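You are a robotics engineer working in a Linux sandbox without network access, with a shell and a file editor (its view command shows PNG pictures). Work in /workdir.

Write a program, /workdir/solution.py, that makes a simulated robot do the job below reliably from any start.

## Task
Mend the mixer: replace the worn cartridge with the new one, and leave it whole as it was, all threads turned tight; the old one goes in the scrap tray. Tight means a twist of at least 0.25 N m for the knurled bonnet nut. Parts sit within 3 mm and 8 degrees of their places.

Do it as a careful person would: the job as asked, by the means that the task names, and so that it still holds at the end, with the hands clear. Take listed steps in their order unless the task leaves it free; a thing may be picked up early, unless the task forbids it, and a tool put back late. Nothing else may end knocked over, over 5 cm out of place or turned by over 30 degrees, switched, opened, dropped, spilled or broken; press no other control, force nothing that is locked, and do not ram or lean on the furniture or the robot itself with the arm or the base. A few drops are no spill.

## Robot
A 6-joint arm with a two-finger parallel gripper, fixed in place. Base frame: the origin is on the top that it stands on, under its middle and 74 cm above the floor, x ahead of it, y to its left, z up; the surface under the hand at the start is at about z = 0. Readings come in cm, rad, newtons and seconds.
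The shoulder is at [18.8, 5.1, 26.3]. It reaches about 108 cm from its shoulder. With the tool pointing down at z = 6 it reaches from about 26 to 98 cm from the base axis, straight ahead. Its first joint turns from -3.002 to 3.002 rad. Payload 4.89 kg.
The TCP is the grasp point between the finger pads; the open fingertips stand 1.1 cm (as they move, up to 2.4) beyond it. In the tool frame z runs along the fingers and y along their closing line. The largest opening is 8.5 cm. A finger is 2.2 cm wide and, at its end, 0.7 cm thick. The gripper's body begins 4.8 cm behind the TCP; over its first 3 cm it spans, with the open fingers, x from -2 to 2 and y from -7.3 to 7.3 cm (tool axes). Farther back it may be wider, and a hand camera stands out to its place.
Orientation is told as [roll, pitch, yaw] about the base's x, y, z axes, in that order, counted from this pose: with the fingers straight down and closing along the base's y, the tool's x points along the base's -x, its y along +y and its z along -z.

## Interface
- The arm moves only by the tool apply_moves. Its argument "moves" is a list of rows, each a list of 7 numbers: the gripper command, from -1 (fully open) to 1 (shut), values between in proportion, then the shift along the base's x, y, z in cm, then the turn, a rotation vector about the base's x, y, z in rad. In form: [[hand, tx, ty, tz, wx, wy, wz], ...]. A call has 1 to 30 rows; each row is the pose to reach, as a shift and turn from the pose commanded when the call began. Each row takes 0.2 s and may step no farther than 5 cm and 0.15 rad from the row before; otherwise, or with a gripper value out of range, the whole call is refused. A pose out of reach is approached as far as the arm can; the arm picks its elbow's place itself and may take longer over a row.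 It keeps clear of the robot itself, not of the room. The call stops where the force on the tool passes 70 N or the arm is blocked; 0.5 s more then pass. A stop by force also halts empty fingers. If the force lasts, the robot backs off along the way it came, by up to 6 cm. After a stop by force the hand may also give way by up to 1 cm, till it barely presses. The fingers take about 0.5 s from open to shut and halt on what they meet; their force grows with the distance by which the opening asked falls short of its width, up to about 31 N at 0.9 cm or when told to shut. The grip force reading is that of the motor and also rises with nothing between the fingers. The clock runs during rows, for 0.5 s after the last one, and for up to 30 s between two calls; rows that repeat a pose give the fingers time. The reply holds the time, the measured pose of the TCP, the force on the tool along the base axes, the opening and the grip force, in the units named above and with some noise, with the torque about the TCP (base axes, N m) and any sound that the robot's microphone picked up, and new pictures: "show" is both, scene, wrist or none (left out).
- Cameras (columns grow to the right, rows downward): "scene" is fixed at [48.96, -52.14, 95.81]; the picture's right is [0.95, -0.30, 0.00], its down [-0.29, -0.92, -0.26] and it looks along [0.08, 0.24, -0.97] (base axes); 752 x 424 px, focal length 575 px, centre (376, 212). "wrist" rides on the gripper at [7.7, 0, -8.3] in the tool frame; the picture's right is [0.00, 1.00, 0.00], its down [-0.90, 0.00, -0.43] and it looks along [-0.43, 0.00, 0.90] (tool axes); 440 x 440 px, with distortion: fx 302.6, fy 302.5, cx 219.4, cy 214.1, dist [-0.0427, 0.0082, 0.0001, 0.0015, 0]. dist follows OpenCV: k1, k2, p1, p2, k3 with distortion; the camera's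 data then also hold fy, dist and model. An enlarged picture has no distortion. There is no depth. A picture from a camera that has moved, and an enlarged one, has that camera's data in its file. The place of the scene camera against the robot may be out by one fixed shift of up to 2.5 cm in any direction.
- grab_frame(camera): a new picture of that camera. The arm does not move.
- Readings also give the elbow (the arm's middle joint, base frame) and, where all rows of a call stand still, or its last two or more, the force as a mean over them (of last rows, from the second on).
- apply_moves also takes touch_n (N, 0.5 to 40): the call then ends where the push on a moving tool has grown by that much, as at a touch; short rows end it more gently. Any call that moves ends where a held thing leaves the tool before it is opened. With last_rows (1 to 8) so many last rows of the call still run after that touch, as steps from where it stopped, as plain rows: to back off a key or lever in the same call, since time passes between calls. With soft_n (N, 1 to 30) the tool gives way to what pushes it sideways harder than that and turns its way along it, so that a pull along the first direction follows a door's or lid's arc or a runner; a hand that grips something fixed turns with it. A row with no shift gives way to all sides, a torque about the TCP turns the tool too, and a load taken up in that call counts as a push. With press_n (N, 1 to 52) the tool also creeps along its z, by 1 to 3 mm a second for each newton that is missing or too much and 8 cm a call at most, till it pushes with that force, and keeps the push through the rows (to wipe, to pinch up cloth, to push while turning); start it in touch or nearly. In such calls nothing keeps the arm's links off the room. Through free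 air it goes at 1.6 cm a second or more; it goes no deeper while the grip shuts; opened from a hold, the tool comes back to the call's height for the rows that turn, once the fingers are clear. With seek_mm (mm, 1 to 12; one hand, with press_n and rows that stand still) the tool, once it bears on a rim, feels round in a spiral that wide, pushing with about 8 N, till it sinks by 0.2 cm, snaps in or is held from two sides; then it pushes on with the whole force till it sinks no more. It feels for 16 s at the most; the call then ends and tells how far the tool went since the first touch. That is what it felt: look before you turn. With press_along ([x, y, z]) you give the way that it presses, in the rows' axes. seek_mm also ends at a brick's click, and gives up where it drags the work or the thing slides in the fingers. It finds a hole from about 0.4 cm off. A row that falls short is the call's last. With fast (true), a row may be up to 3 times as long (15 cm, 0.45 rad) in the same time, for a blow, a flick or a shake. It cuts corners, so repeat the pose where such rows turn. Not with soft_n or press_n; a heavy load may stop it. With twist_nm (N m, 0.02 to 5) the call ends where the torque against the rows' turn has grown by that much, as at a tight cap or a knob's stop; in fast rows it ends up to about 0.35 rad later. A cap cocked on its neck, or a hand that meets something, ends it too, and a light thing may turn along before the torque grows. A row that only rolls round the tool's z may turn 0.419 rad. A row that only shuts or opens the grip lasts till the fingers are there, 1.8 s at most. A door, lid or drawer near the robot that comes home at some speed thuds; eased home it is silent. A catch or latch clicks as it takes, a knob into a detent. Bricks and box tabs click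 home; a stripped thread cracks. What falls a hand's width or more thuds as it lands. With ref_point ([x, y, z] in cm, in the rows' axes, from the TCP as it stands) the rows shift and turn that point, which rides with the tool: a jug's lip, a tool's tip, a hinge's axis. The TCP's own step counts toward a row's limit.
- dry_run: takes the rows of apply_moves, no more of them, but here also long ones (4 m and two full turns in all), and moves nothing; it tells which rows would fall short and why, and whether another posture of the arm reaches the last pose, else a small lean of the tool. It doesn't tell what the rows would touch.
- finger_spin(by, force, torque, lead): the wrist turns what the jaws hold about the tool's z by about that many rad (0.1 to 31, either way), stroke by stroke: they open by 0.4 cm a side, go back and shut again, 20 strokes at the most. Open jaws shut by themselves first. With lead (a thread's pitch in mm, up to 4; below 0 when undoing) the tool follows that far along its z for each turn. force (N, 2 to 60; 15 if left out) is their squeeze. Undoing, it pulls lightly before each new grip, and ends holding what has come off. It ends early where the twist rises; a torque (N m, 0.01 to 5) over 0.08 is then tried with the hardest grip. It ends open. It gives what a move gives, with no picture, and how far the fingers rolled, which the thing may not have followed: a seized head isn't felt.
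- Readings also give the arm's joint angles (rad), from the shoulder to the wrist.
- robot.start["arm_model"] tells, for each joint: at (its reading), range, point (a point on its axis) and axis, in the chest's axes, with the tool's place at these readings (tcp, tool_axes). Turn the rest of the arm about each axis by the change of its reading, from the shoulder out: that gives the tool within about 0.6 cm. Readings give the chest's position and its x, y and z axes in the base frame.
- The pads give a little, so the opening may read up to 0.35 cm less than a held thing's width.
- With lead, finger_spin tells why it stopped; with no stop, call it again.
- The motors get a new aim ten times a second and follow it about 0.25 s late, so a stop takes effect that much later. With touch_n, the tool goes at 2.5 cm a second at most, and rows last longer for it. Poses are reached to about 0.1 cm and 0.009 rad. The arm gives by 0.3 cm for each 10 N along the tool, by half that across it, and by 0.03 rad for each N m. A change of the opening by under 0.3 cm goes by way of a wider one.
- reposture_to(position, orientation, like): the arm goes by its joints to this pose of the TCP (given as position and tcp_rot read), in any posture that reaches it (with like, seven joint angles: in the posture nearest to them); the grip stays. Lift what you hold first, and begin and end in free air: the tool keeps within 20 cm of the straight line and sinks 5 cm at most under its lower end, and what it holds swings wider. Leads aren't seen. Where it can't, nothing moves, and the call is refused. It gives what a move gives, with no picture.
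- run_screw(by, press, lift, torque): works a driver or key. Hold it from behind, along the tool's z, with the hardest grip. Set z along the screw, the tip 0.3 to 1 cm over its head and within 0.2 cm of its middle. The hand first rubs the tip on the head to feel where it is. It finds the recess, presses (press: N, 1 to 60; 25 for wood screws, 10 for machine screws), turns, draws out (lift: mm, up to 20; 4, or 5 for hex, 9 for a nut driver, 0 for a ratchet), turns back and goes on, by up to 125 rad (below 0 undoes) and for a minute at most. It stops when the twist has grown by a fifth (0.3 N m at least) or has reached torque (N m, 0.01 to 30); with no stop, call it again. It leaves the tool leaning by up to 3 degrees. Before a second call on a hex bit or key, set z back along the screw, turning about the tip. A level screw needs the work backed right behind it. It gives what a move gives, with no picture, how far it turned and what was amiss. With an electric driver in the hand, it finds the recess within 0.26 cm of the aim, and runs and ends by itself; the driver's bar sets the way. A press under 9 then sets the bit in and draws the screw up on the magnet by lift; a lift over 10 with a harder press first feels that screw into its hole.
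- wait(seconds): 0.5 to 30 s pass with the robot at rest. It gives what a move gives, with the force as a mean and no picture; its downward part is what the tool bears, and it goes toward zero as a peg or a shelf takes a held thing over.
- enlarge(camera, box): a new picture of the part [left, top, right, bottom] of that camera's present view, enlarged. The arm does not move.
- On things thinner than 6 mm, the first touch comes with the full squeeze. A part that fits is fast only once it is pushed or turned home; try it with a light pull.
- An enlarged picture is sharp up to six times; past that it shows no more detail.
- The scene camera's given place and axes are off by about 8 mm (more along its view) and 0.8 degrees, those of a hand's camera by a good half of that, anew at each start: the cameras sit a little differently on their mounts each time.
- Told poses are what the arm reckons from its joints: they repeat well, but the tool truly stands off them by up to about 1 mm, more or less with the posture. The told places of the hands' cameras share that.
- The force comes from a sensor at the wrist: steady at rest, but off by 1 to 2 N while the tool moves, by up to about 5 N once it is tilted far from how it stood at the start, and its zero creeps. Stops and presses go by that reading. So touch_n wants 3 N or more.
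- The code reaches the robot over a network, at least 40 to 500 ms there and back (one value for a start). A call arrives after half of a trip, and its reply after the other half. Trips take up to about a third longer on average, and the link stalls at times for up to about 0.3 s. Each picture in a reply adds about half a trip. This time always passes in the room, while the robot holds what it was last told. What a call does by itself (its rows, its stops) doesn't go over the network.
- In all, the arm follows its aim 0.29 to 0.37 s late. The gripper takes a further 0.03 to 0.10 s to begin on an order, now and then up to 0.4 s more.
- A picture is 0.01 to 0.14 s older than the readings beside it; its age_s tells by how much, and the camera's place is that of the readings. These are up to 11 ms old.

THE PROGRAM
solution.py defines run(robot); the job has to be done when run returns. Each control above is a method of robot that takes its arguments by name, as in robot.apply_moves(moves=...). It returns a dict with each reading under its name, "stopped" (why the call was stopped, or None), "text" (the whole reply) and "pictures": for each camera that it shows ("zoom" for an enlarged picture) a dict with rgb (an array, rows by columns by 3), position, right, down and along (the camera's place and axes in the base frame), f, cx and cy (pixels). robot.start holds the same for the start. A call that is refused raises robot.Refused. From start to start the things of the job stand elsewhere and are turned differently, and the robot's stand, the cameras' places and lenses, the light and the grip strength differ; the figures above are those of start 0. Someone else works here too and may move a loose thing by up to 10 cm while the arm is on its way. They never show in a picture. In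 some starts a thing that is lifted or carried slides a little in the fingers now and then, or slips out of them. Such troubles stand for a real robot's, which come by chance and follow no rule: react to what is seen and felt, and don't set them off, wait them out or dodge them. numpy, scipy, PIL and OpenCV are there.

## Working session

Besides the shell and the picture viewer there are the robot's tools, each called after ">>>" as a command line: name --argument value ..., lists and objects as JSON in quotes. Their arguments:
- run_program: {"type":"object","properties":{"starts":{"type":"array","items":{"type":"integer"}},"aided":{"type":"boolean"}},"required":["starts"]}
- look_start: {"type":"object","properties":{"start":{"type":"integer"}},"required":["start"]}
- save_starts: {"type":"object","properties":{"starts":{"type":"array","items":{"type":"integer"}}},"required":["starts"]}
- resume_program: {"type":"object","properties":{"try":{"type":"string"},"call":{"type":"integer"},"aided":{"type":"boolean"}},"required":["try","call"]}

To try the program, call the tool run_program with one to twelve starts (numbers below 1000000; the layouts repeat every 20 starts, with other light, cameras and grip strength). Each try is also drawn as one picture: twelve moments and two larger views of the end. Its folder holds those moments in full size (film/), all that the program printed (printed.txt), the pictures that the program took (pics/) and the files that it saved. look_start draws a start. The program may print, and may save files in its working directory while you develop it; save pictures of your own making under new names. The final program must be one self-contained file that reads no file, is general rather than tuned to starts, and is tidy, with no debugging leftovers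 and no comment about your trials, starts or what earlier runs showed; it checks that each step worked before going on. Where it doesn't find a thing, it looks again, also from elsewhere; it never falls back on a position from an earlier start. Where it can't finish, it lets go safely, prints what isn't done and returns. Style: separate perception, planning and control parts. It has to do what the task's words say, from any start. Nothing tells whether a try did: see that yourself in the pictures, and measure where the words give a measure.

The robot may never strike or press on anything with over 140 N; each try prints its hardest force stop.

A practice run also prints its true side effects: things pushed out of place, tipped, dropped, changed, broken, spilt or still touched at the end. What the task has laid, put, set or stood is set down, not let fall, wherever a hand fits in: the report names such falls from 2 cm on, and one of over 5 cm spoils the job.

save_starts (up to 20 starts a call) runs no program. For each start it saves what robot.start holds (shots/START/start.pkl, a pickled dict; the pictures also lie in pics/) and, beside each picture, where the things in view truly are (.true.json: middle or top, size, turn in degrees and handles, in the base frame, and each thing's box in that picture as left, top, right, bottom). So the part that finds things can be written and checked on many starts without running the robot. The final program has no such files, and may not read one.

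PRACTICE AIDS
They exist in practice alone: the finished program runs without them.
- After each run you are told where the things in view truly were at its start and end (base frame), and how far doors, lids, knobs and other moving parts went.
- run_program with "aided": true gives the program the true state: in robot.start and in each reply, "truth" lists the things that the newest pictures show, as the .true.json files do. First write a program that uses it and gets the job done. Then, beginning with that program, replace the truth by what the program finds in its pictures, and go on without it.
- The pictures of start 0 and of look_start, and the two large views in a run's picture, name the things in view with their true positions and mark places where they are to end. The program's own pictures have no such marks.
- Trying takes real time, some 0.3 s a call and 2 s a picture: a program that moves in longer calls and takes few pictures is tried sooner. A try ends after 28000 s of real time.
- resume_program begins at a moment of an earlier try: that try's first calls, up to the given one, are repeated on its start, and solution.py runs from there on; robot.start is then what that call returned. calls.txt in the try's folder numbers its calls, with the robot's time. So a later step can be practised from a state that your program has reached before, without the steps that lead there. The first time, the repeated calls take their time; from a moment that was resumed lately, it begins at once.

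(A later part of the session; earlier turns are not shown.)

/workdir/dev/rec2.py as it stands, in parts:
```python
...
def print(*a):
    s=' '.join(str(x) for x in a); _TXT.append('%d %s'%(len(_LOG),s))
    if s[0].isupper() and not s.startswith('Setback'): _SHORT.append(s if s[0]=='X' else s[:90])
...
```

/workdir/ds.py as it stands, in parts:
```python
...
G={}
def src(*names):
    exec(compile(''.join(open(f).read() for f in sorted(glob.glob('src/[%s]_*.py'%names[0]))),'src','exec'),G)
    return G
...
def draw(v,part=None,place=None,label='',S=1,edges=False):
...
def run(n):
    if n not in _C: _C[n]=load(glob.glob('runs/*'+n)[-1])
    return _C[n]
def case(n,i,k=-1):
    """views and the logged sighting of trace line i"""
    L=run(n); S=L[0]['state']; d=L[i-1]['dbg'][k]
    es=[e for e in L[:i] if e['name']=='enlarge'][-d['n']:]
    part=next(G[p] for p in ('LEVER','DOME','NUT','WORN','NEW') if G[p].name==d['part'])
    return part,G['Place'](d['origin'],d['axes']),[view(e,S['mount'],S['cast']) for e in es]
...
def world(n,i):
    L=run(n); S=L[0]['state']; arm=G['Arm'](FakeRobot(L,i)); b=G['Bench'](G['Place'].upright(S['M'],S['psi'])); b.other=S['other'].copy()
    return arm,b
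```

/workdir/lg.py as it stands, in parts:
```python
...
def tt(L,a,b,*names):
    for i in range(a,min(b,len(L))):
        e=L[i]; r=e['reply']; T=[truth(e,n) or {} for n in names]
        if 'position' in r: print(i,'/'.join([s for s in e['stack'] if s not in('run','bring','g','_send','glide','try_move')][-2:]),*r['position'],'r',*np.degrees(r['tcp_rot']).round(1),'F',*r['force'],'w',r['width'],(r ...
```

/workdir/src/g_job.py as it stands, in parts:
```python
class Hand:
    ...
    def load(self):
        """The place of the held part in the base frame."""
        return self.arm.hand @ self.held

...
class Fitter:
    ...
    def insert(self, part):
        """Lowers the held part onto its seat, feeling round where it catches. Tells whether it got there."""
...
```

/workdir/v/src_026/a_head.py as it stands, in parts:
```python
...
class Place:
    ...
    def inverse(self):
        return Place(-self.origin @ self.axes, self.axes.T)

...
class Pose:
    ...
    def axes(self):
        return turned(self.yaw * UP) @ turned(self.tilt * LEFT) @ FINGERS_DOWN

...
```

>>> run_program --starts '[159,160,161,162,163,164,165,166,167,168,169,174]' --aided true

```text
start 159: the program ran to its end; ended at 1398 s after 745 calls; force stops 0; side effects: none; picture: runs/037_start159/film.png
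truly, at the start (base frame, cm): new cartridge middle [55.5, -38.7, 3.3], turned -4.0 degrees; chrome dome middle [40.9, -24.2, 10.0], turned 10.0 degrees; mixer lever middle [41.4, -27.4, 12.8], turned 10.0 degrees; scrap tray top [63.9, -32.5, 0.4], turned -59.0 degrees; mixer leaflet middle [72.7, -15.5, 13.3], turned -41.0 degrees
truly, at the end (base frame, cm): chrome dome middle [40.9, -24.2, 10.0], turned -103.0 degrees; mixer lever middle [41.4, -27.4, 12.8], turned 9.0 degrees; worn cartridge middle [64.0, -32.3, 3.7], turned 157.0 degrees; scrap tray top [63.9, -32.5, 0.4], turned -59.0 degrees; scrap tray middle [63.9, -32.5, 1.3], turned -59.0 degrees; mixer leaflet middle [72.7, -15.5, 13.3], turned -41.0 degrees
The mixer is mended. cpu 263

start 160: the program ran to its end; ended at 828 s after 492 calls; force stops 0; side effects: none; picture: runs/037_start160/film.png
truly, at the start (base frame, cm): new cartridge middle [48.1, -21.9, 3.3], turned -80.0 degrees; chrome dome middle [55.0, -31.3, 10.0], turned 10.0 degrees; mixer lever middle [55.6, -34.5, 12.8], turned 10.0 degrees; scrap tray top [75.0, -40.5, 0.4], turned 24.0 degrees
truly, at the end (base frame, cm): chrome dome middle [55.0, -31.3, 10.0], turned 1.0 degrees; mixer lever middle [55.6, -34.5, 12.8], turned 10.0 degrees; worn cartridge middle [75.0, -40.6, 3.7], turned 1.0 degrees; scrap tray top [75.0, -40.5, 0.4], turned 24.0 degrees; mixer leaflet middle [77.5, -11.5, 13.3], turned -46.0 degrees; scrap tray middle [75.0, -40.5, 1.3], turned 24.0 degrees
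The mixer is mended. cpu 129

start 161: the program ran to its end; ended at 178 s after 129 calls; force stops 0; side effects: none; picture: runs/037_start161/film.png
truly, at the start (base frame, cm): new cartridge middle [23.0, -72.1, 3.3], turned 137.0 degrees; chrome dome middle [26.8, -51.0, 10.0], turned -35.0 degrees; mixer lever middle [24.9, -53.7, 12.8], turned -35.0 degrees; scrap tray top [31.8, -76.5, 0.4], turned -90.0 degrees; mixer leaflet middle [53.5, -60.5, 13.3], turned -104.0 degrees; fill valve leaflet middle [54.7, -8.0, 13.3], turned -90.0 degrees
truly, at the end (base frame, cm): new cartridge middle [23.0, -72.1, 3.3], turned 137.0 degrees; chrome dome middle [26.8, -51.0, 10.0], turned -35.0 degrees; mixer lever middle [35.7, -40.2, 1.5], turned 90.0 degrees; worn cartridge middle [26.7, -51.1, 10.1], turned -35.0 degrees; scrap tray top [31.8, -76.5, 0.4], turned -90.0 degrees; yellow lock ring middle [30.3, -9.5, 0.7], turned -90.0 degrees; black float middle [38.3, -8.5, 2.2], turned -90.0 degrees; mixer leaflet middle [53.5, -60.5, 13.3], turned -104.0 degrees; fill valve leaflet middle [54.7, -8.0, 13.3], turned -90.0 degrees; scrap tray middle [31.8, -76.5, 1.3], turned -90.0 degrees
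Stopped, since too many setbacks with the lever. Not done: take off the lever; take off th cpu 40

start 162: the program ran to its end; ended at 1011 s after 583 calls; force stops 0; side effects: none; picture: runs/037_start162/film.png
truly, at the start (base frame, cm): new cartridge middle [53.2, -23.6, 3.3], turned -84.0 degrees; chrome dome middle [44.4, -13.6, 10.0], turned 10.0 degrees; mixer lever middle [45.0, -16.8, 12.8], turned 10.0 degrees; scrap tray top [67.8, -23.3, 0.4], turned 139.0 degrees
truly, at the end (base frame, cm): chrome dome middle [44.4, -13.6, 10.0], turned 10.0 degrees; mixer lever middle [45.0, -16.8, 12.8], turned 11.0 degrees; worn cartridge middle [68.0, -23.3, 3.7], turned 8.0 degrees; scrap tray top [67.8, -23.3, 0.4], turned 139.0 degrees; mixer leaflet middle [66.0, 4.9, 13.3], turned -39.0 degrees; scrap tray middle [67.8, -23.3, 1.3], turned 139.0 degrees
The mixer is mended. cpu 87

start 163: the program ran to its end; ended at 1809 s after 917 calls; force stops 0; side effects: mx lever was dropped, not set down; mx worn was dropped, not set down; mx nut was dropped, not set down; mx cartridge was dropped, not set down; mx dome was dropped, not set down; picture: runs/037_start163/film.png
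truly, at the start (base frame, cm): new cartridge middle [10.0, -31.3, 3.3], turned -26.0 degrees; chrome dome middle [26.8, -36.0, 10.0], turned -35.0 degrees; mixer lever middle [24.9, -38.7, 12.8], turned -35.0 degrees; scrap tray top [38.4, -39.4, 0.4], turned 81.0 degrees
truly, at the end (base frame, cm): chrome dome middle [26.8, -36.0, 10.0], turned 104.0 degrees; mixer lever middle [24.9, -38.6, 12.7], turned -35.0 degrees; worn cartridge middle [38.4, -39.4, 3.7], turned 4.0 degrees; scrap tray top [38.4, -39.3, 0.4], turned 82.0 degrees; scrap tray middle [38.4, -39.3, 1.3], turned 82.0 degrees; mixer leaflet middle [57.0, -50.6, 13.3], turned -89.0 degrees
The mixer is mended. cpu 276

start 164: the program ran to its end; ended at 1070 s after 595 calls; force stops 0; side effects: none; picture: runs/037_start164/film.png
truly, at the start (base frame, cm): new cartridge middle [54.8, -22.8, 3.3], turned -162.0 degrees; chrome dome middle [44.4, -27.7, 10.0], turned 10.0 degrees; mixer lever middle [45.0, -30.9, 12.8], turned 10.0 degrees; scrap tray top [59.8, -36.9, 0.4], turned 153.0 degrees; scrap tray middle [59.8, -36.9, 1.3], turned 153.0 degrees; mixer leaflet middle [67.6, -9.6, 13.3], turned -49.0 degrees
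truly, at the end (base frame, cm): chrome dome middle [44.4, -27.7, 10.0], turned 9.0 degrees; mixer lever middle [45.0, -30.9, 12.8], turned 11.0 degrees; worn cartridge middle [59.9, -36.9, 3.7], turned 9.0 degrees; scrap tray top [59.8, -36.9, 0.4], turned 153.0 degrees; scrap tray middle [59.8, -36.9, 1.3], turned 153.0 degrees; mixer leaflet middle [67.6, -9.6, 13.3], turned -49.0 degrees
The mixer is mended. cpu 120

start 165: the program ran to its end; ended at 1083 s after 582 calls; force stops 0; side effects: mx cartridge was dropped, not set down; mx worn was dropped, not set down; mx dome was dropped, not set down; picture: runs/037_start165/film.png
truly, at the start (base frame, cm): new cartridge middle [59.0, -19.5, 3.3], turned 88.0 degrees; chrome dome middle [47.9, -10.0, 10.0], turned 10.0 degrees; mixer lever middle [48.5, -13.2, 12.8], turned 10.0 degrees; scrap tray top [69.5, -24.5, 0.4], turned -45.0 degrees; scrap tray middle [69.5, -24.5, 1.3], turned -45.0 degrees; mixer leaflet middle [79.3, -3.9, 13.3], turned -60.0 degrees
truly, at the end (base frame, cm): chrome dome middle [47.9, -10.0, 10.0], turned -4.0 degrees; mixer lever middle [48.5, -13.2, 12.8], turned 10.0 degrees; worn cartridge middle [69.5, -24.5, 2.0], turned 23.0 degrees; scrap tray top [69.5, -24.5, 0.4], turned -45.0 degrees; mixer leaflet middle [79.3, -3.9, 13.3], turned -60.0 degrees; scrap tray middle [69.5, -24.5, 1.3], turned -45.0 degrees
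The mixer is mended. cpu 184

start 166: the program ran to its end; ended at 447 s after 224 calls; force stops 0; side effects: none; picture: runs/037_start166/film.png
truly, at the start (base frame, cm): new cartridge middle [57.8, -32.7, 3.3], turned -174.0 degrees; chrome dome middle [47.9, -24.2, 10.0], turned 10.0 degrees; mixer lever middle [48.5, -27.4, 12.8], turned 10.0 degrees; scrap tray top [69.5, -38.7, 0.4], turned -45.0 degrees; mixer leaflet middle [67.8, -8.0, 13.3], turned -47.0 degrees
truly, at the end (base frame, cm): new cartridge middle [52.0, -29.1, 3.6], turned 100.0 degrees; knurled bonnet nut middle [48.0, -44.2, 0.8], turned 79.0 degrees; chrome dome middle [41.5, -36.7, 1.2], turned 70.0 degrees; mixer lever middle [32.4, -31.2, 1.3], turned 10.0 degrees; worn cartridge middle [69.4, -38.7, 3.7], turned 10.0 degrees; scrap tray top [69.5, -38.7, 0.4], turned -45.0 degrees; mixer leaflet middle [67.8, -8.0, 13.3], turned -47.0 degrees; scrap tray middle [69.5, -38.7, 1.3], turned -45.0 degrees
Stopped, since the new cartridge lies where the hand cannot get at it. Not done: fit the n cpu 121

start 167: the program ran to its end; ended at 562 s after 291 calls; force stops 0; side effects: mx worn was dropped, not set down; picture: runs/037_start167/film.png
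truly, at the start (base frame, cm): new cartridge middle [63.5, -15.8, 3.3], turned -74.0 degrees; chrome dome middle [55.0, -24.2, 10.0], turned 10.0 degrees; mixer lever middle [55.6, -27.4, 12.8], turned 10.0 degrees; scrap tray top [69.1, -30.8, 0.4], turned 4.0 degrees; scrap tray middle [69.1, -30.8, 1.3], turned 4.0 degrees
truly, at the end (base frame, cm): new cartridge middle [63.5, -15.8, 3.3], turned -74.0 degrees; knurled bonnet nut middle [52.0, -10.2, 0.8], turned 123.0 degrees; chrome dome middle [47.6, -36.7, 1.2], turned 40.0 degrees; mixer lever middle [39.0, -28.1, 1.3], turned 10.0 degrees; worn cartridge middle [59.8, -25.8, 2.3], turned 113.0 degrees; scrap tray top [69.4, -30.8, 0.4], turned 3.0 degrees; scrap tray middle [69.4, -30.8, 1.3], turned 3.0 degrees; mixer leaflet middle [80.3, -7.6, 13.3], turned -41.0 degrees
Stopped, since the worn cartridge lies where the hand cannot get at it. Not done: put the  cpu 87

start 168: the program ran to its end; ended at 786 s after 433 calls; force stops 0; side effects: none; picture: runs/037_start168/film.png
truly, at the start (base frame, cm): new cartridge middle [39.3, 4.2, 3.3], turned -74.0 degrees; chrome dome middle [40.9, -10.0, 10.0], turned 10.0 degrees; mixer lever middle [41.4, -13.2, 12.8], turned 10.0 degrees; scrap tray top [62.4, -24.5, 0.4], turned -45.0 degrees
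truly, at the end (base frame, cm): new cartridge middle [40.9, -10.2, 10.0], turned 10.0 degrees; chrome dome middle [40.9, -10.0, 10.0], turned 10.0 degrees; mixer lever middle [14.1, -20.9, 1.3], turned -61.0 degrees; worn cartridge middle [62.4, -24.5, 3.7], turned 10.0 degrees; scrap tray top [62.4, -24.5, 0.4], turned -45.0 degrees
Stopped, since too many setbacks with the lever. Not done: fit the lever. The hand could not be taken clear: row 1 steps farther than a row can; nothing moved. cpu 88

start 169: the program ran to its end; ended at 758 s after 496 calls; force stops 0; side effects: mx worn was dropped, not set down; picture: runs/037_start169/film.png
truly, at the start (base frame, cm): new cartridge middle [49.7, -26.5, 3.3], turned 30.0 degrees; chrome dome middle [40.9, -10.0, 10.0], turned 10.0 degrees; mixer lever middle [41.4, -13.3, 12.8], turned 10.0 degrees; scrap tray top [54.1, -9.4, 0.4], turned -164.0 degrees; mixer leaflet middle [66.7, 5.0, 13.3], turned -46.0 degrees; scrap tray middle [54.1, -9.4, 1.3], turned -164.0 degrees; fill valve leaflet middle [30.2, 40.1, 13.3], turned -45.0 degrees
truly, at the end (base frame, cm): chrome dome middle [40.9, -10.0, 10.0], turned 10.0 degrees; mixer lever middle [41.4, -13.3, 12.8], turned 10.0 degrees; worn cartridge middle [54.1, -9.5, 3.7], turned 10.0 degrees; scrap tray top [54.1, -9.4, 0.4], turned -164.0 degrees; scrap tray middle [54.1, -9.4, 1.3], turned -164.0 degrees; mixer leaflet middle [66.7, 5.0, 13.3], turned -46.0 degrees
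The mixer is mended. cpu 61

start 174: the program ran to its end; ended at 982 s after 557 calls; force stops 0; side effects: mx worn was dropped, not set down; picture: runs/037_start174/film.png
truly, at the start (base frame, cm): new cartridge middle [64.1, -31.5, 3.3], turned 55.0 degrees; chrome dome middle [47.9, -31.3, 10.0], turned 10.0 degrees; mixer lever middle [48.5, -34.5, 12.8], turned 10.0 degrees; scrap tray top [53.3, -43.1, 0.4], turned -5.0 degrees
truly, at the end (base frame, cm): chrome dome middle [47.9, -31.3, 10.0], turned 10.0 degrees; mixer lever middle [48.5, -34.5, 12.8], turned 10.0 degrees; worn cartridge middle [55.4, -43.4, 3.7], turned 11.0 degrees; scrap tray top [53.3, -43.1, 0.4], turned -5.0 degrees; scrap tray middle [53.3, -43.1, 1.3], turned -5.0 degrees; mixer leaflet middle [77.8, -19.4, 13.3], turned -49.0 degrees
The mixer is mended. cpu 102
```

```bash
cd /workdir && for s in 161 166 167 168; do echo == $s; grep -vE ' (pull|twist) ' runs/037_start$s/trace.txt | sed 's/  */ /g' | cut -c1-200 | tail -24; done; python - <<'E'
import sys; sys.path.insert(0,'/workdir')
from ds import *
L=run('037_start168'); tt(L,len(L)-22,len(L),'lever')
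for e in L[-25:]:
    if e['reply'].get('stopped') or 'short' in e['reply']['text']: print(e['name'],e['reply']['text'][:500],e['reply'].get('joint angles'))
E
```

```text
== 161
106 dry [ 35.9 -39.9 18.5] 0.0 0.0 would fall short: row 1, 2, 3, 4, 5, 6, 7 (row 1: the arm would meet the robot's body; short by 25.7 cm and 0.0 rad; another posture of the arm reaches the last pose
107 dry [ 35.9 -39.9 18.5] -0.79 0.0 would fall short: row 1, 2, 3, 4, 5, 6, 7, 8 (row 1: the arm would meet the robot's body; short by 25.7 cm and 0.0 rad; another posture of the arm reaches the last
108 dry [ 35.9 -39.9 18.5] 0.79 0.0 would fall short: row 1, 2, 3, 4, 5 (row 1: the arm would meet the robot's body; short by 25.7 cm and 0.0 rad; another posture of the arm reaches the last pose)
109 dry [ 35.9 -39.9 18.5] 4.71 0.0 would fall short: row 1, 2, 3 (row 1: the arm would meet the robot's body; short by 25.7 cm and 0.0 rad; another posture of the arm reaches the last pose)
110 dry [ 35.9 -39.9 18.5] 1.57 0.0 would fall short: row 1, 2, 3, 4, 5 (row 1: the arm would meet the robot's body; short by 25.7 cm and 0.0 rad; another posture of the arm reaches the last pose)
111 dry [ 35.9 -39.9 18.5] 2.36 0.0 would fall short: row 1, 2, 3, 4 (row 1: the arm would meet the robot's body; short by 25.7 cm and 0.0 rad; another posture of the arm reaches the last pose)
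112 dry [ 35.9 -39.9 18.5] 3.93 0.0 would fall short: row 1, 2, 3 (row 1: the arm would meet the robot's body; short by 25.7 cm and 0.0 rad; another posture of the arm reaches the last pose)
113 dry [ 35.9 -39.9 18.5] 3.14 0.0 would fall short: row 1, 2, 3 (row 1: the arm would meet the robot's body; short by 25.7 cm and 0.0 rad; another posture of the arm reaches the last pose)
114 dry [ 32.7 -43.8 18.5] 0.0 0.0 would fall short: row 1, 2, 3, 4, 5, 6 (row 1: the arm would meet the robot's body; short by 25.7 cm and 0.0 rad; another posture of the arm reaches the last pose)
115 dry [ 32.7 -43.8 18.5] -0.79 0.0 would fall short: row 1, 2, 3, 4, 5, 6, 7, 8 (row 1: the arm would meet the robot's body; short by 25.7 cm and 0.0 rad; another posture of the arm reaches the last
116 dry [ 32.7 -43.8 18.5] 0.79 0.0 would fall short: row 1, 2, 3, 4, 5, 6 (row 1: the arm would meet the robot's body; short by 25.7 cm and 0.0 rad; another posture of the arm reaches the last pose)
117 dry [ 32.7 -43.8 18.5] 4.71 0.0 would fall short: row 1, 2, 3 (row 1: the arm would meet the robot's body; short by 25.7 cm and 0.0 rad; another posture of the arm reaches the last pose)
118 dry [ 32.7 -43.8 18.5] 1.57 0.0 would fall short: row 1, 2, 3, 4, 5 (row 1: the arm would meet the robot's body; short by 25.7 cm and 0.0 rad; another posture of the arm reaches the last pose)
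119 dry [ 32.7 -43.8 18.5] 3.93 0.0 would fall short: row 1, 2, 3 (row 1: the arm would meet the robot's body; short by 25.7 cm and 0.0 rad; another posture of the arm reaches the last pose)
120 dry [ 32.7 -43.8 18.5] 2.36 0.0 would fall short: row 1, 2, 3, 4 (row 1: the arm would meet the robot's body; short by 25.7 cm and 0.0 rad; another posture of the arm reaches the last pose)
121 dry [ 32.7 -43.8 18.5] 3.14 0.0 would fall short: row 1, 2, 3, 4 (row 1: the arm would meet the robot's body; short by 25.7 cm and 0.0 rad; another posture of the arm reaches the last pose)
122 dry [ 29.5 -47.6 18.5] 3.93 0.0 would fall short: row 1, 2, 3 (row 1: the arm would meet the robot's body; short by 25.7 cm and 0.0 rad; another posture of the arm reaches the last pose)
123 dry [ 29.5 -47.6 18.5] 2.36 0.0 would fall short: row 1, 2, 3, 4 (row 1: the arm would meet the robot's body; short by 25.7 cm and 0.0 rad; another posture of the arm reaches the last pose)
124 dry [ 29.5 -47.6 18.5] 3.14 0.0 would fall short: row 1, 2, 3, 4 (row 1: the arm would meet the robot's body; short by 25.7 cm and 0.0 rad; another posture of the arm reaches the last pose)
125 Setback with the lever: the arm did not arrive (it fell short).
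126 Setback with the lever: the arm did not arrive (it fell short).
127 Setback with the lever: the arm did not arrive (it fell short).
128 Setback with the lever: the arm did not arrive (it fell short).
128 Stopped, since too many setbacks with the lever. Not done: take off the lever; take off the dome; undo the bonnet nut; put the worn cartridge in the scrap tray; fit the new cartridge; tighten the 
== 166
38 held lever [-0.04 0. 4.16] yaw -79.7 sl 0.4 e0.88 c0.94 
40 held lever [-0.03 0.04 4.16] yaw -79.2 sl 0.3 e0.90 c0.92 
45 held lever [-0.05 -0.03 4.1 ] yaw -79.6 sl 0.4 e0.89 c0.93 
58 held dome [-0. -0.02 2.28] yaw -79.9 sl 0.2 e0.82 c0.98 
63 held dome [-0. 0.01 2.27] yaw -20.2 sl 0.3 e0.76 c0.98 
108 held nut [-0. 0. 2.39] yaw 117.6 sl 0.3 e0.88 c0.80 
113 held nut [-0. 0.06 2.39] yaw 87.6 sl 0.2 e0.89 c0.63 
128 held worn [-0. 0.01 5.9 ] yaw -80.0 sl 0.2 e0.80 c0.96 
132 held worn [-0. 0.05 5.86] yaw -80.0 sl 0.2 e0.79 c0.99 
135 held worn [-0. -0.02 5.91] yaw -80.1 sl 0.2 e0.73 c0.96 
147 rest worn [ 69.34 -38.49 0.19] yaw 9.6 sl 0.1 e0.69 c0.89 OFF 0.3 true [69.4, -38.7, 3.7] tilt 0
147 spot new cartridge [32.9 -6.6] 0.3 e0.17 c0.77
147 spot new cartridge [ 57.4 -32.1] 0.26 e0.63 c0.80
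153 rest new c [ 57.73 -32.8 -0.09] yaw 96.1 sl 0.2 e0.88 c0.93 
170 inj new cartridge [ 48.4 -24.6 20.3] 0.7
171 Setback with the new cartridge: it slipped out of the fingers.
176 mixer new c [ 47.96 -24.08 6.56] yaw -81.1 sl 0.5 e0.38 c0.34 UNSURE OFF 8.9 true [52.0, -29.1, 3.6] tilt 21
182 rest new c [ 49.85 -26.09 0. ] yaw 48.3 sl 0.6 e0.15 c0.75 UNSURE OFF 3.8 true [52.0, -29.1, 3.6] tilt 21
190 spot new cartridge [32.9 -6.6] 0.29 e0.17 c0.77
190 spot new cartridge [ 51.9 -28.1] 0.15 e0.55 c0.75
190 spot new cartridge [36.4 -3.6] 0.07 e0.17 c0.70
190 spot new cartridge [ 29.9 -10.1] 0.06 e0.18 c0.70
198 rest new c [ 51.66 -27.87 0.42] yaw 9.8 sl 21.1 e0.83 c0.98 
223 Stopped, since the new cartridge lies where the hand cannot get at it. Not done: fit the new cartridge; tighten the bonnet nut; fit the dome; fit the lever.
== 167
186 spot nut [33.1 14.3] 0.92 e0.37 c0.02
186 spot nut [ 63.6 -15.2] 0.84 e0.37 c0.01
186 spot nut [28.1 7.3] 0.73 e0.31 c0.61
186 spot nut [22.6 12.3] 0.62 e0.51 c0.04
186 spot nut [52.1 6.8] 0.53 e0.39 c0.02
186 spot nut [40.6 -4.2] 0.52 e0.32 c0.01
192 rest nut [28.01 7.89 2.31] yaw -35.6 sl 90.0 e0.14 c0.49 UNSURE OFF 42.5 true [55.0, -24.2, 10.1] tilt 0
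199 rest nut [32.75 13.81 2.38] yaw 40.4 sl 90.5 e0.24 c0.02 UNSURE OFF 44.0 true [55.0, -24.2, 10.1] tilt 0
206 rest nut [ 63.52 -17.4 2.3 ] yaw 160.1 sl 91.2 e0.22 c0.01 UNSURE OFF 13.9 true [55.0, -24.2, 10.1] tilt 0
211 mixer nut [ 55.08 -24.26 9.33] yaw -79.8 sl 0.1 e0.79 c0.94 
223 held nut [ 0. -0. 2.43] yaw 123.2 sl 0.3 e0.87 c0.86 
228 held nut [ 0. -0.01 2.48] yaw 123.2 sl 0.2 e0.86 c0.90 
241 held worn [0. 0.02 5.94] yaw -79.9 sl 0.3 e0.78 c0.97 
244 inj worn cartridge [ 69.1 -30.8 18.9] 15.5
245 Setback with the worn cartridge: it slipped out of the fingers.
251 rest worn [ 71.73 -27.24 1.75] yaw 5.4 sl 89.8 e0.17 c0.92 UNSURE OFF 13.2 true [59.8, -25.8, 2.3] tilt 90
259 spot worn cartridge [ 61.1 -24.7] 0.32 e0.43 c0.93
259 spot worn cartridge [ 74.6 -33.2] 0.29 e0.11 c0.96
259 spot worn cartridge [ 74.6 -28.7] 0.28 e0.24 c0.91
259 spot worn cartridge [ 65.6 -34.7] 0.24 e0.27 c0.83
259 spot worn cartridge [ 64.1 -28.2] 0.18 e0.31 c0.95
259 spot worn cartridge [ 56.6 -34.2] 0.1 e0.23 c0.25
265 rest worn [ 62.92 -24.59 2.13] yaw -58.7 sl 91.3 e0.68 c0.98 OFF 0.4 true [59.8, -25.8, 2.3] tilt 90
290 Stopped, since the worn cartridge lies where the hand cannot get at it. Not done: put the worn cartridge in the scrap tray; fit the new cartridge; tighten the bonnet nut; fit the dome; fit the lev
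== 168
255 spot nut [ 52.4 -14.6] 0.57 e0.99 c0.70
261 rest nut [ 5.203e+01 -1.381e+01 -3.000e-02] yaw -0.0 sl 0.3 e0.93 c0.98 
281 held nut [-0. -0.02 2.37] yaw -12.5 sl 0.2 e0.91 c0.89 
285 in nut -0.03 []
335 mixer nut [ 40.88 -10.06 8.86] yaw -79.9 sl 0.1 e0.75 c0.81 
341 rest dome [ 49.02 -28.68 0.14] yaw -0.6 sl 1.4 e0.83 c0.97 
361 held dome [ 0. -0.01 2.36] yaw -80.0 sl 0.3 e0.74 c0.98 
367 in dome 0.04 ['snap']
374 mixer dome [ 40.87 -10.06 8.9 ] yaw -79.9 sl 0.1 e0.66 c0.97 
380 rest lever [ 36.85 -28.41 -0.06] yaw -79.0 sl 0.1 e0.85 c0.96 
392 inj lever [ 40.9 -10. 18.8] 0.1
393 Setback with the lever: it slipped out of the fingers.
399 mixer lever [ 40.26 -10.86 11.26] yaw 21.0 sl 60.9 e0.30 c0.94 UNSURE OFF 31.7 true [14.1, -20.9, 1.3] tilt 0
407 rest lever [ 43.4 -11.52 2.09] yaw -169.3 sl 92.6 e0.36 c0.94 UNSURE OFF 27.5 true [14.1, -20.9, 1.3] tilt 0
416 spot lever [ 16.4 -20.1] 0.35 e0.63 c0.92
422 rest lever [ 16.99 -19.31 -0.03] yaw -150.4 sl 0.3 e0.64 c0.93 
423 righting 0 [ 17.7 -19.2 2.8] [ 7. 30. 20.]
426 Setback with the lever: row 1 steps farther than a row can; nothing moved.
428 Setback with the lever: row 1 steps farther than a row can; nothing moved.
428 Setback with the lever: row 1 steps farther than a row can; nothing moved.
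428 Setback with the lever: row 1 steps farther than a row can; nothing moved.
428 Setback with the lever: row 1 steps farther than a row can; nothing moved.
428 Stopped, since too many setbacks with the lever. Not done: fit the lever.
428 The hand could not be taken clear: row 1 steps farther than a row can; nothing moved.
407 travel/move 41.12 -13.59 27.88 r 0.0 -0.2 2.0 F -0.2 1.0 -0.3 w 8.53   (14.1, -20.9, 1.3, -61.0, 0)
408 travel/move 40.85 -13.84 33.05 r 0.0 0.0 95.3 F -0.3 0.5 -0.1 w 8.53   (14.1, -20.9, 1.3, -61.0, 0)
410 travel/move 36.56 -10.27 32.99 r -0.1 -0.2 5.4 F -0.9 0.2 0.3 w 8.53   (14.1, -20.9, 1.3, -61.0, 0)
412 travel/move 40.13 -5.89 32.98 r 0.2 -0.5 -84.6 F -1.0 0.6 0.0 w 8.53   (14.1, -20.9, 1.3, -61.0, 0)
414 travel/move 44.52 -9.48 33.01 r 0.0 -0.2 -174.5 F -1.0 1.4 -0.1 w 8.53   (14.1, -20.9, 1.3, -61.0, 0)
418 travel/move 14.12 -20.8 18.46 r -0.1 0.1 -174.4 F -0.8 0.8 -0.2 w 8.53   (14.1, -20.9, 1.3, -61.0, 0)
420 _close_ups/roll 14.13 -20.82 18.48 r 0.1 -0.2 -123.2 F -0.9 1.1 -0.2 w 8.53   (14.1, -20.9, 1.3, -61.0, 0)
423 travel/move 14.15 -20.81 20.97 r 0.1 -0.3 -123.3 F -1.4 0.4 -0.1 w 5.6   (14.1, -20.9, 1.3, -61.0, 0)
424 travel/move 17.73 -19.16 20.96 r -19.9 22.7 -35.6 F 0.2 3.2 -1.0 w 5.6   (14.1, -20.9, 1.3, -61.0, 0)
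425 grasp/<genexpr> 17.73 -19.21 10.89 r -19.9 22.6 -35.7 F -0.1 2.8 -1.0 w 5.6   (14.1, -20.9, 1.3, -61.0, 0)
apply_moves time: 771.0
position: [14.13, -20.82, 18.48]
tcp_rot: [0.002, -0.004, -2.15]
force: [-0.9, 1.1, -0.2]
moment: [-0.16, -0.11, 0.02]
width: 8.53
finger_force: 0.1
joint angles: [-1.841, -0.726, 0.0, 2.702, 1.979, 1.571, 0.309]
elbow: [14.19, 27.0, 58.1]
out of reach, approached as far as the arm can: row 4 (row 4: the arm would meet the robot's body; short by 0.0 cm and 0.367 rad)
joints allow a turn about the tool's z of: [2.618, 0.0]
chest position: [-0.0, -0.01, 26.28]
chest axes: [[1.0, 0.0, 0 [-1.841, -0.726, 0.0, 2.702, 1.979, 1.571, 0.309]
apply_moves time: 784.0
position: [17.73, -19.21, 10.89]
tcp_rot: [-0.347, 0.394, -0.623]
force: [-0.1, 2.8, -1.0]
moment: [-0.39, 0.1, 0.23]
width: 5.6
finger_force: 0.2
joint angles: [-1.114, -0.026, 0.0, 2.704, 2.496, 2.059, -0.515]
elbow: [6.22, 1.31, 68.78]
out of reach, approached as far as the arm can: row 27 (row 27: the arm would meet the robot's body; short by 0.6 cm and 0.0 rad)
joints allow a turn about the tool's z of: [1.222, -0.698]
chest position: [-0.0, -0.01, 26.28]
chest axes: [[1.0, 0.0, [-1.114, -0.026, 0.0, 2.704, 2.496, 2.059, -0.515]
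```

```bash
cd /workdir && head -12 runs/037_start161/trace.txt | sed 's/  */ /g' | cut -c1-260; python - <<'E'
import sys; sys.path.insert(0,'/workdir')
from ds import *
L=run('037_start161')
for i,e in enumerate(L):
    r=e['reply']
    if i>50 and e['name']=='apply_moves': print(i,'/'.join(e['stack'][-6:-3]),r['position'],np.degrees(r['tcp_rot']).round(0),r['joint angles'],[l for l in r['text'].split('\n') if 'reach' in l])
print([k for k in r])
import collections,re
C=collections.Counter()
for d in sorted(glob.glob('runs/037*')+glob.glob('runs/026*')+glob.glob('runs/019*')):
    for e in load(d):
        if e['name']=='apply_moves':
            for l in e['reply']['text'].split('\n'): C[re.sub(r'[-0-9.]+(, )?','',l)[:150]+(' |stopped' if e['reply']['stopped'] and 'reach' in l else '')]+=1
for k,v in C.most_common(): print(v,k)
E
```

```text
27 mixer [ 26.83 -50.93 0. ] -124.9
37 held lever [-0.14 -0.03 2.54] yaw -124.4 sl 0.3 e0.89 c0.95 
40 inj lever [ 26.9 -50.9 18.9] 0.1
41 Setback with the lever: it slipped out of the fingers.
47 mixer lever [ 26.85 -50.89 12.66] yaw -126.0 sl 12.2 e0.93 c0.93 
54 held lever [-0.1 -0.04 2.56] yaw -126.0 sl 10.9 e0.80 c0.94 
58 Setback with the lever: it slipped out of the fingers.
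64 rest lever [ 16.16 -40.91 2.52] yaw -139.0 sl 179.9 e0.06 c0.32 UNSURE OFF 3.7 true [16.3, -40.3, 1.3] tilt 180
72 spot lever [ 15.3 -38.4] 0.38 e0.63 c0.95
78 rest lever [ 14.79 -37.4 2.41] yaw -60.8 sl 179.8 e0.73 c0.99 
79 dry [ 14.1 -37.8 3.5] 2.71 -0.52 would fall short: row 5, 6, 7, 8 (row 5: the arm would meet the robot's body; short by 1.9 cm and 0.349 rad; no clear posture reaches the last pose from here; it does with the tool turned by [-0.122, 0.227, 0.0] rad about th
80 dry [ 14.3 -37.6 3.6] 2.71 -0.35 would fall short: row 6, 7, 8 (row 6: the arm would meet the robot's body; short by 1.8 cm and 0.314 rad; another posture of the arm reaches the last pose)
51 take_off/grasp/squeeze [26.85, -50.89, 15.12] [   0.   -0. -126.] [-1.429, 0.353, 0.0, 1.974, 2.334, 1.569, 0.77] []
52 take_off/move/try_move [26.85, -50.89, 18.62] [   0.   -0. -126.] [-1.429, 0.295, 0.0, 1.941, 2.241, 1.569, 0.77] []
55 travel/move/try_move [26.86, -50.87, 19.19] [   0.   -0. -126.] [-1.429, 0.286, 0.0, 1.936, 2.225, 1.569, 0.77] []
56 travel/move/try_move [13.54, -42.68, 19.31] [   1.  -10. -126.] [-1.662, -0.002, 0.0, 2.344, 2.505, 1.655, 0.525] []
60 travel/move/try_move [11.34, -45.72, 18.47] [   0.    0. -126.] [-1.751, 0.108, 0.0, 2.183, 2.29, 1.569, 0.443] []
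62 near/_close_ups/roll [11.38, -45.8, 18.46] [  0.  -0. -36.] [-1.751, 0.11, 0.0, 2.182, 2.293, 1.569, -1.127] []
64 travel/move/try_move [24.82, -54.12, 32.97] [-0.  0. 54.] [-1.473, 0.188, 0.0, 1.663, 1.855, 1.569, -2.419] []
66 travel/move/try_move [23.89, -48.54, 32.93] [ -0.   0. -36.] [-1.478, 0.059, 0.0, 1.812, 1.873, 1.573, -0.848] []
68 travel/move/try_move [29.53, -47.65, 32.94] [  -0.   -0. -126.] [-1.365, 0.094, 0.0, 1.773, 1.866, 1.576, 0.831] []
70 travel/move/try_move [30.39, -53.25, 32.95] [ -0.  -0. 144.] [-1.372, 0.222, 0.0, 1.621, 1.84, 1.571, 2.396] []
74 travel/move/try_move [16.39, -40.32, 18.45] [ -0.  -0. 144.] [-1.646, 0.007, 0.0, 2.293, 2.297, 1.569, 2.122] []
76 near/_close_ups/roll [16.36, -40.27, 18.44] [   0.   -0. -126.] [-1.646, 0.003, 0.0, 2.299, 2.304, 1.573, 0.548] []
84 travel/move/try_move [16.36, -40.2, 24.12] [   0.   -0. -126.] [-1.646, -0.101, 0.0, 2.217, 2.117, 1.573, 0.552] []
85 travel/move/try_move [15.33, -37.18, 24.15] [   0.  -20. -151.] [-1.48, -0.175, 0.0, 2.363, 2.339, 1.885, 1.131] []
86 grasp/<genexpr>/try_move [15.28, -37.16, 12.3] [   0.  -20. -151.] [-1.482, 0.15, 0.0, 2.508, 2.806, 1.885, 1.129] []
87 grasp/<genexpr>/try_move [15.29, -37.17, 3.54] [   0.  -20. -151.] [-1.482, 0.49, 0.0, 2.534, 3.173, 1.885, 1.129] []
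88 run/bring/fetch [15.29, -37.18, 3.63] [  -0.  -20. -151.] [-1.475, 0.489, 0.0, 2.531, 3.164, 1.895, 1.134] []
89 run/bring/fetch [15.22, -37.09, 3.61] [  -0.  -20. -151.] [-1.477, 0.489, 0.0, 2.534, 3.168, 1.894, 1.133] []
90 run/bring/fetch [15.2, -37.21, 3.62] [   0.  -20. -151.] [-1.485, 0.489, 0.0, 2.536, 3.173, 1.883, 1.126] []
91 pick_up/grasp/squeeze [15.2, -37.2, 3.61] [   0.  -20. -151.] [-1.484, 0.489, 0.0, 2.536, 3.173, 1.883, 1.126] []
92 pick_up/grasp/squeeze [15.21, -37.2, 3.62] [   0.  -20. -151.] [-1.484, 0.489, 0.0, 2.536, 3.171, 1.885, 1.126] []
93 pick_up/move/try_move [15.17, -37.16, 5.08] [   0.  -20. -151.] [-1.485, 0.428, 0.0, 2.536, 3.112, 1.883, 1.126] []
97 travel/move/try_move [15.21, -37.13, 30.27] [   0.  -20. -151.] [-1.484, -0.272, 0.0, 2.255, 2.129, 1.883, 1.126] []
98 travel/move/try_move [33.48, -36.72, 30.23] [ -0.  70. 179.] [-1.815, -0.112, 0.0, 2.365, 1.695, 0.414, 0.972] []
100 set_down/move/try_move [33.5, -36.67, 6.45] [ -0.  70. 179.] [-1.815, 0.686, 0.0, 2.489, 2.616, 0.415, 0.974] []
101 park/set_down/try_move [33.53, -36.7, 3.64] [ -0.  70. 179.] [-1.815, 0.792, 0.0, 2.468, 2.704, 0.415, 0.976] []
102 park/set_down/try_move [33.51, -36.7, 2.62] [ -0.  70. 179.] [-1.815, 0.829, 0.0, 2.457, 2.731, 0.415, 0.976] ["out of reach, approached as far as the arm can: row 14 (row 14: the arm would meet the robot's body; short by 0.4 cm and 0.0 rad)"]
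103 park/set_down/release [33.51, -36.7, 2.62] [ -0.  70. 179.] [-1.815, 0.829, 0.0, 2.457, 2.731, 0.415, 0.976] []
104 release/move/try_move [29.08, -36.6, 4.26] [ -0.  70. 179.] [-1.941, 0.707, 0.0, 2.464, 2.41, 0.49, 0.749] []
124 travel/move/try_move [29.09, -36.6, 4.52] [ -0.  70. 179.] [-1.939, 0.698, 0.0, 2.466, 2.403, 0.492, 0.749] ["out of reach, approached as far as the arm can: row 1 (row 1: the arm would meet the robot's body; short by 1.8 cm and 0.0 rad)"]
125 travel/move/try_move [29.09, -36.61, 4.53] [ -0.  70. 179.] [-1.939, 0.698, 0.0, 2.466, 2.403, 0.492, 0.749] ["out of reach, approached as far as the arm can: row 1 (row 1: the arm would meet the robot's body; short by 1.9 cm and 0.0 rad)"]
126 travel/move/try_move [29.09, -36.6, 4.53] [ -0.  70. 179.] [-1.939, 0.698, 0.0, 2.466, 2.403, 0.492, 0.749] ["out of reach, approached as far as the arm can: row 1 (row 1: the arm would meet the robot's body; short by 1.9 cm and 0.0 rad)"]
127 travel/move/try_move [29.09, -36.61, 4.53] [ -0.  70. 179.] [-1.939, 0.698, 0.0, 2.466, 2.403, 0.492, 0.749] ["out of reach, approached as far as the arm can: row 1 (row 1: the arm would meet the robot's body; short by 1.9 cm and 0.0 rad)"]
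128 run/run/withdraw [29.09, -36.6, 4.53] [ -0.  70. 179.] [-1.939, 0.698, 0.0, 2.466, 2.403, 0.492, 0.749] []
129 run/run/withdraw [29.09, -36.61, 4.53] [ -0.  70. 179.] [-1.939, 0.698, 0.0, 2.466, 2.403, 0.492, 0.749] ["out of reach, approached as far as the arm can: row 1 (row 1: the arm would meet the robot's body; short by 2.8 cm and 0.0 rad)"]
['stopped', 'text', 'time', 'position', 'tcp_rot', 'force', 'moment', 'width', 'finger_force', 'joint angles', 'elbow', 'out of reach, approached as far as the arm can', "joints allow a turn about the tool's z of", 'chest position', 'chest axes', 'truth', 'pictures']
12006 time: 
12006 position: []
12006 tcp_rot: []
12006 force: []
12006 moment: []
12006 width: 
12006 finger_force: 
12006 joint angles: []
12006 elbow: []
12006 joints allow a turn about the tool's z of: []
12006 chest position: []
12006 chest axes: [[], [], []]
3008 mean force: []
370 stopped in row : the force on the tool changed by as much as was asked; the commanded pose now lies on the row's line, as far along as the tool got
76 heard: pop
60 heard: snap
48 heard: thud
31 the tool went since the first touch: []
29 stopped in row : the torque grew by the amount asked; the commanded pose is now the measured one
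27 stopped in row : it sank and bears again, or is held from two sides; the commanded pose is now the measured one
20 stopped in row : the held thing left the tool; the commanded pose is now the measured one
8 out of reach, approached as far as the arm can: row  (row : the arm would meet the robot's body; short by  cm and  rad)
3 heard: thud, thud
```

```bash
cd /workdir && grep -n -B3 -A6 "inj nut" runs/037_start167/trace.txt | sed 's/  */ /g' | cut -c1-160; cat > t.py <<'E'
from ds import *
src('a-g'); G['print']=lambda *a:None
ims=[]
k=next(i+1 for i,e in enumerate(run('037_start167')) if any(d['kind']=='mixer' and d['part']=='nut' for d in e.get('dbg',[])))
for n,i in (('037_start166',198),('037_start167',265),('037_start167',k)):
    arm,b=world(n,i); p,pl,vs=case(n,i); print(b.mixer.inverse(pl.origin).round(1),(pl.axes[:,2]@b.mixer.axes).round(2))
    ims+=[cv2.resize(draw(v,p,pl,'%s %d'%(n[-3:],i)),(440,440)) for v in vs]
cv2.imwrite('v/u153.png',np.vstack([np.hstack(ims[0::2]),np.hstack(ims[1::2])]))
E
python t.py
```

```text
12-110 pull 0.0
13-120 pull 0.35
14-122 held nut [ 0. -0.01 2.51] yaw 123.1 sl 0.1 e0.86 c0.86 
15:126 inj nut [ 53.3 -15.8 18.9] 8.6
16-127 Setback with the nut: it slipped out of the fingers.
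17-134 rest nut [ 53.98 -19.19 2.31] yaw 114.7 sl 90.4 e0.09 c0.01 UNSURE OFF 9.4 true [55.0, -24.2, 10.1] tilt 0
18-143 spot nut [ 66.6 -34.7] 0.15 e0.40 c0.08
19-143 spot nut [ 56.6 -34.2] 0.14 e0.29 c0.08
20-143 spot nut [ 56.1 -29.7] 0.13 e0.22 c0.39
21-143 spot nut [ 49.6 -24.2] 0.11 e0.22 c0.46
[4.3 3.  0.4] [ 0.36 -0.    0.93]
[1.7 7.6 2.1] [ 0.22 -0.97 -0.02]
[ 0.  -0.   9.3] [-0.  0.  1.]
```

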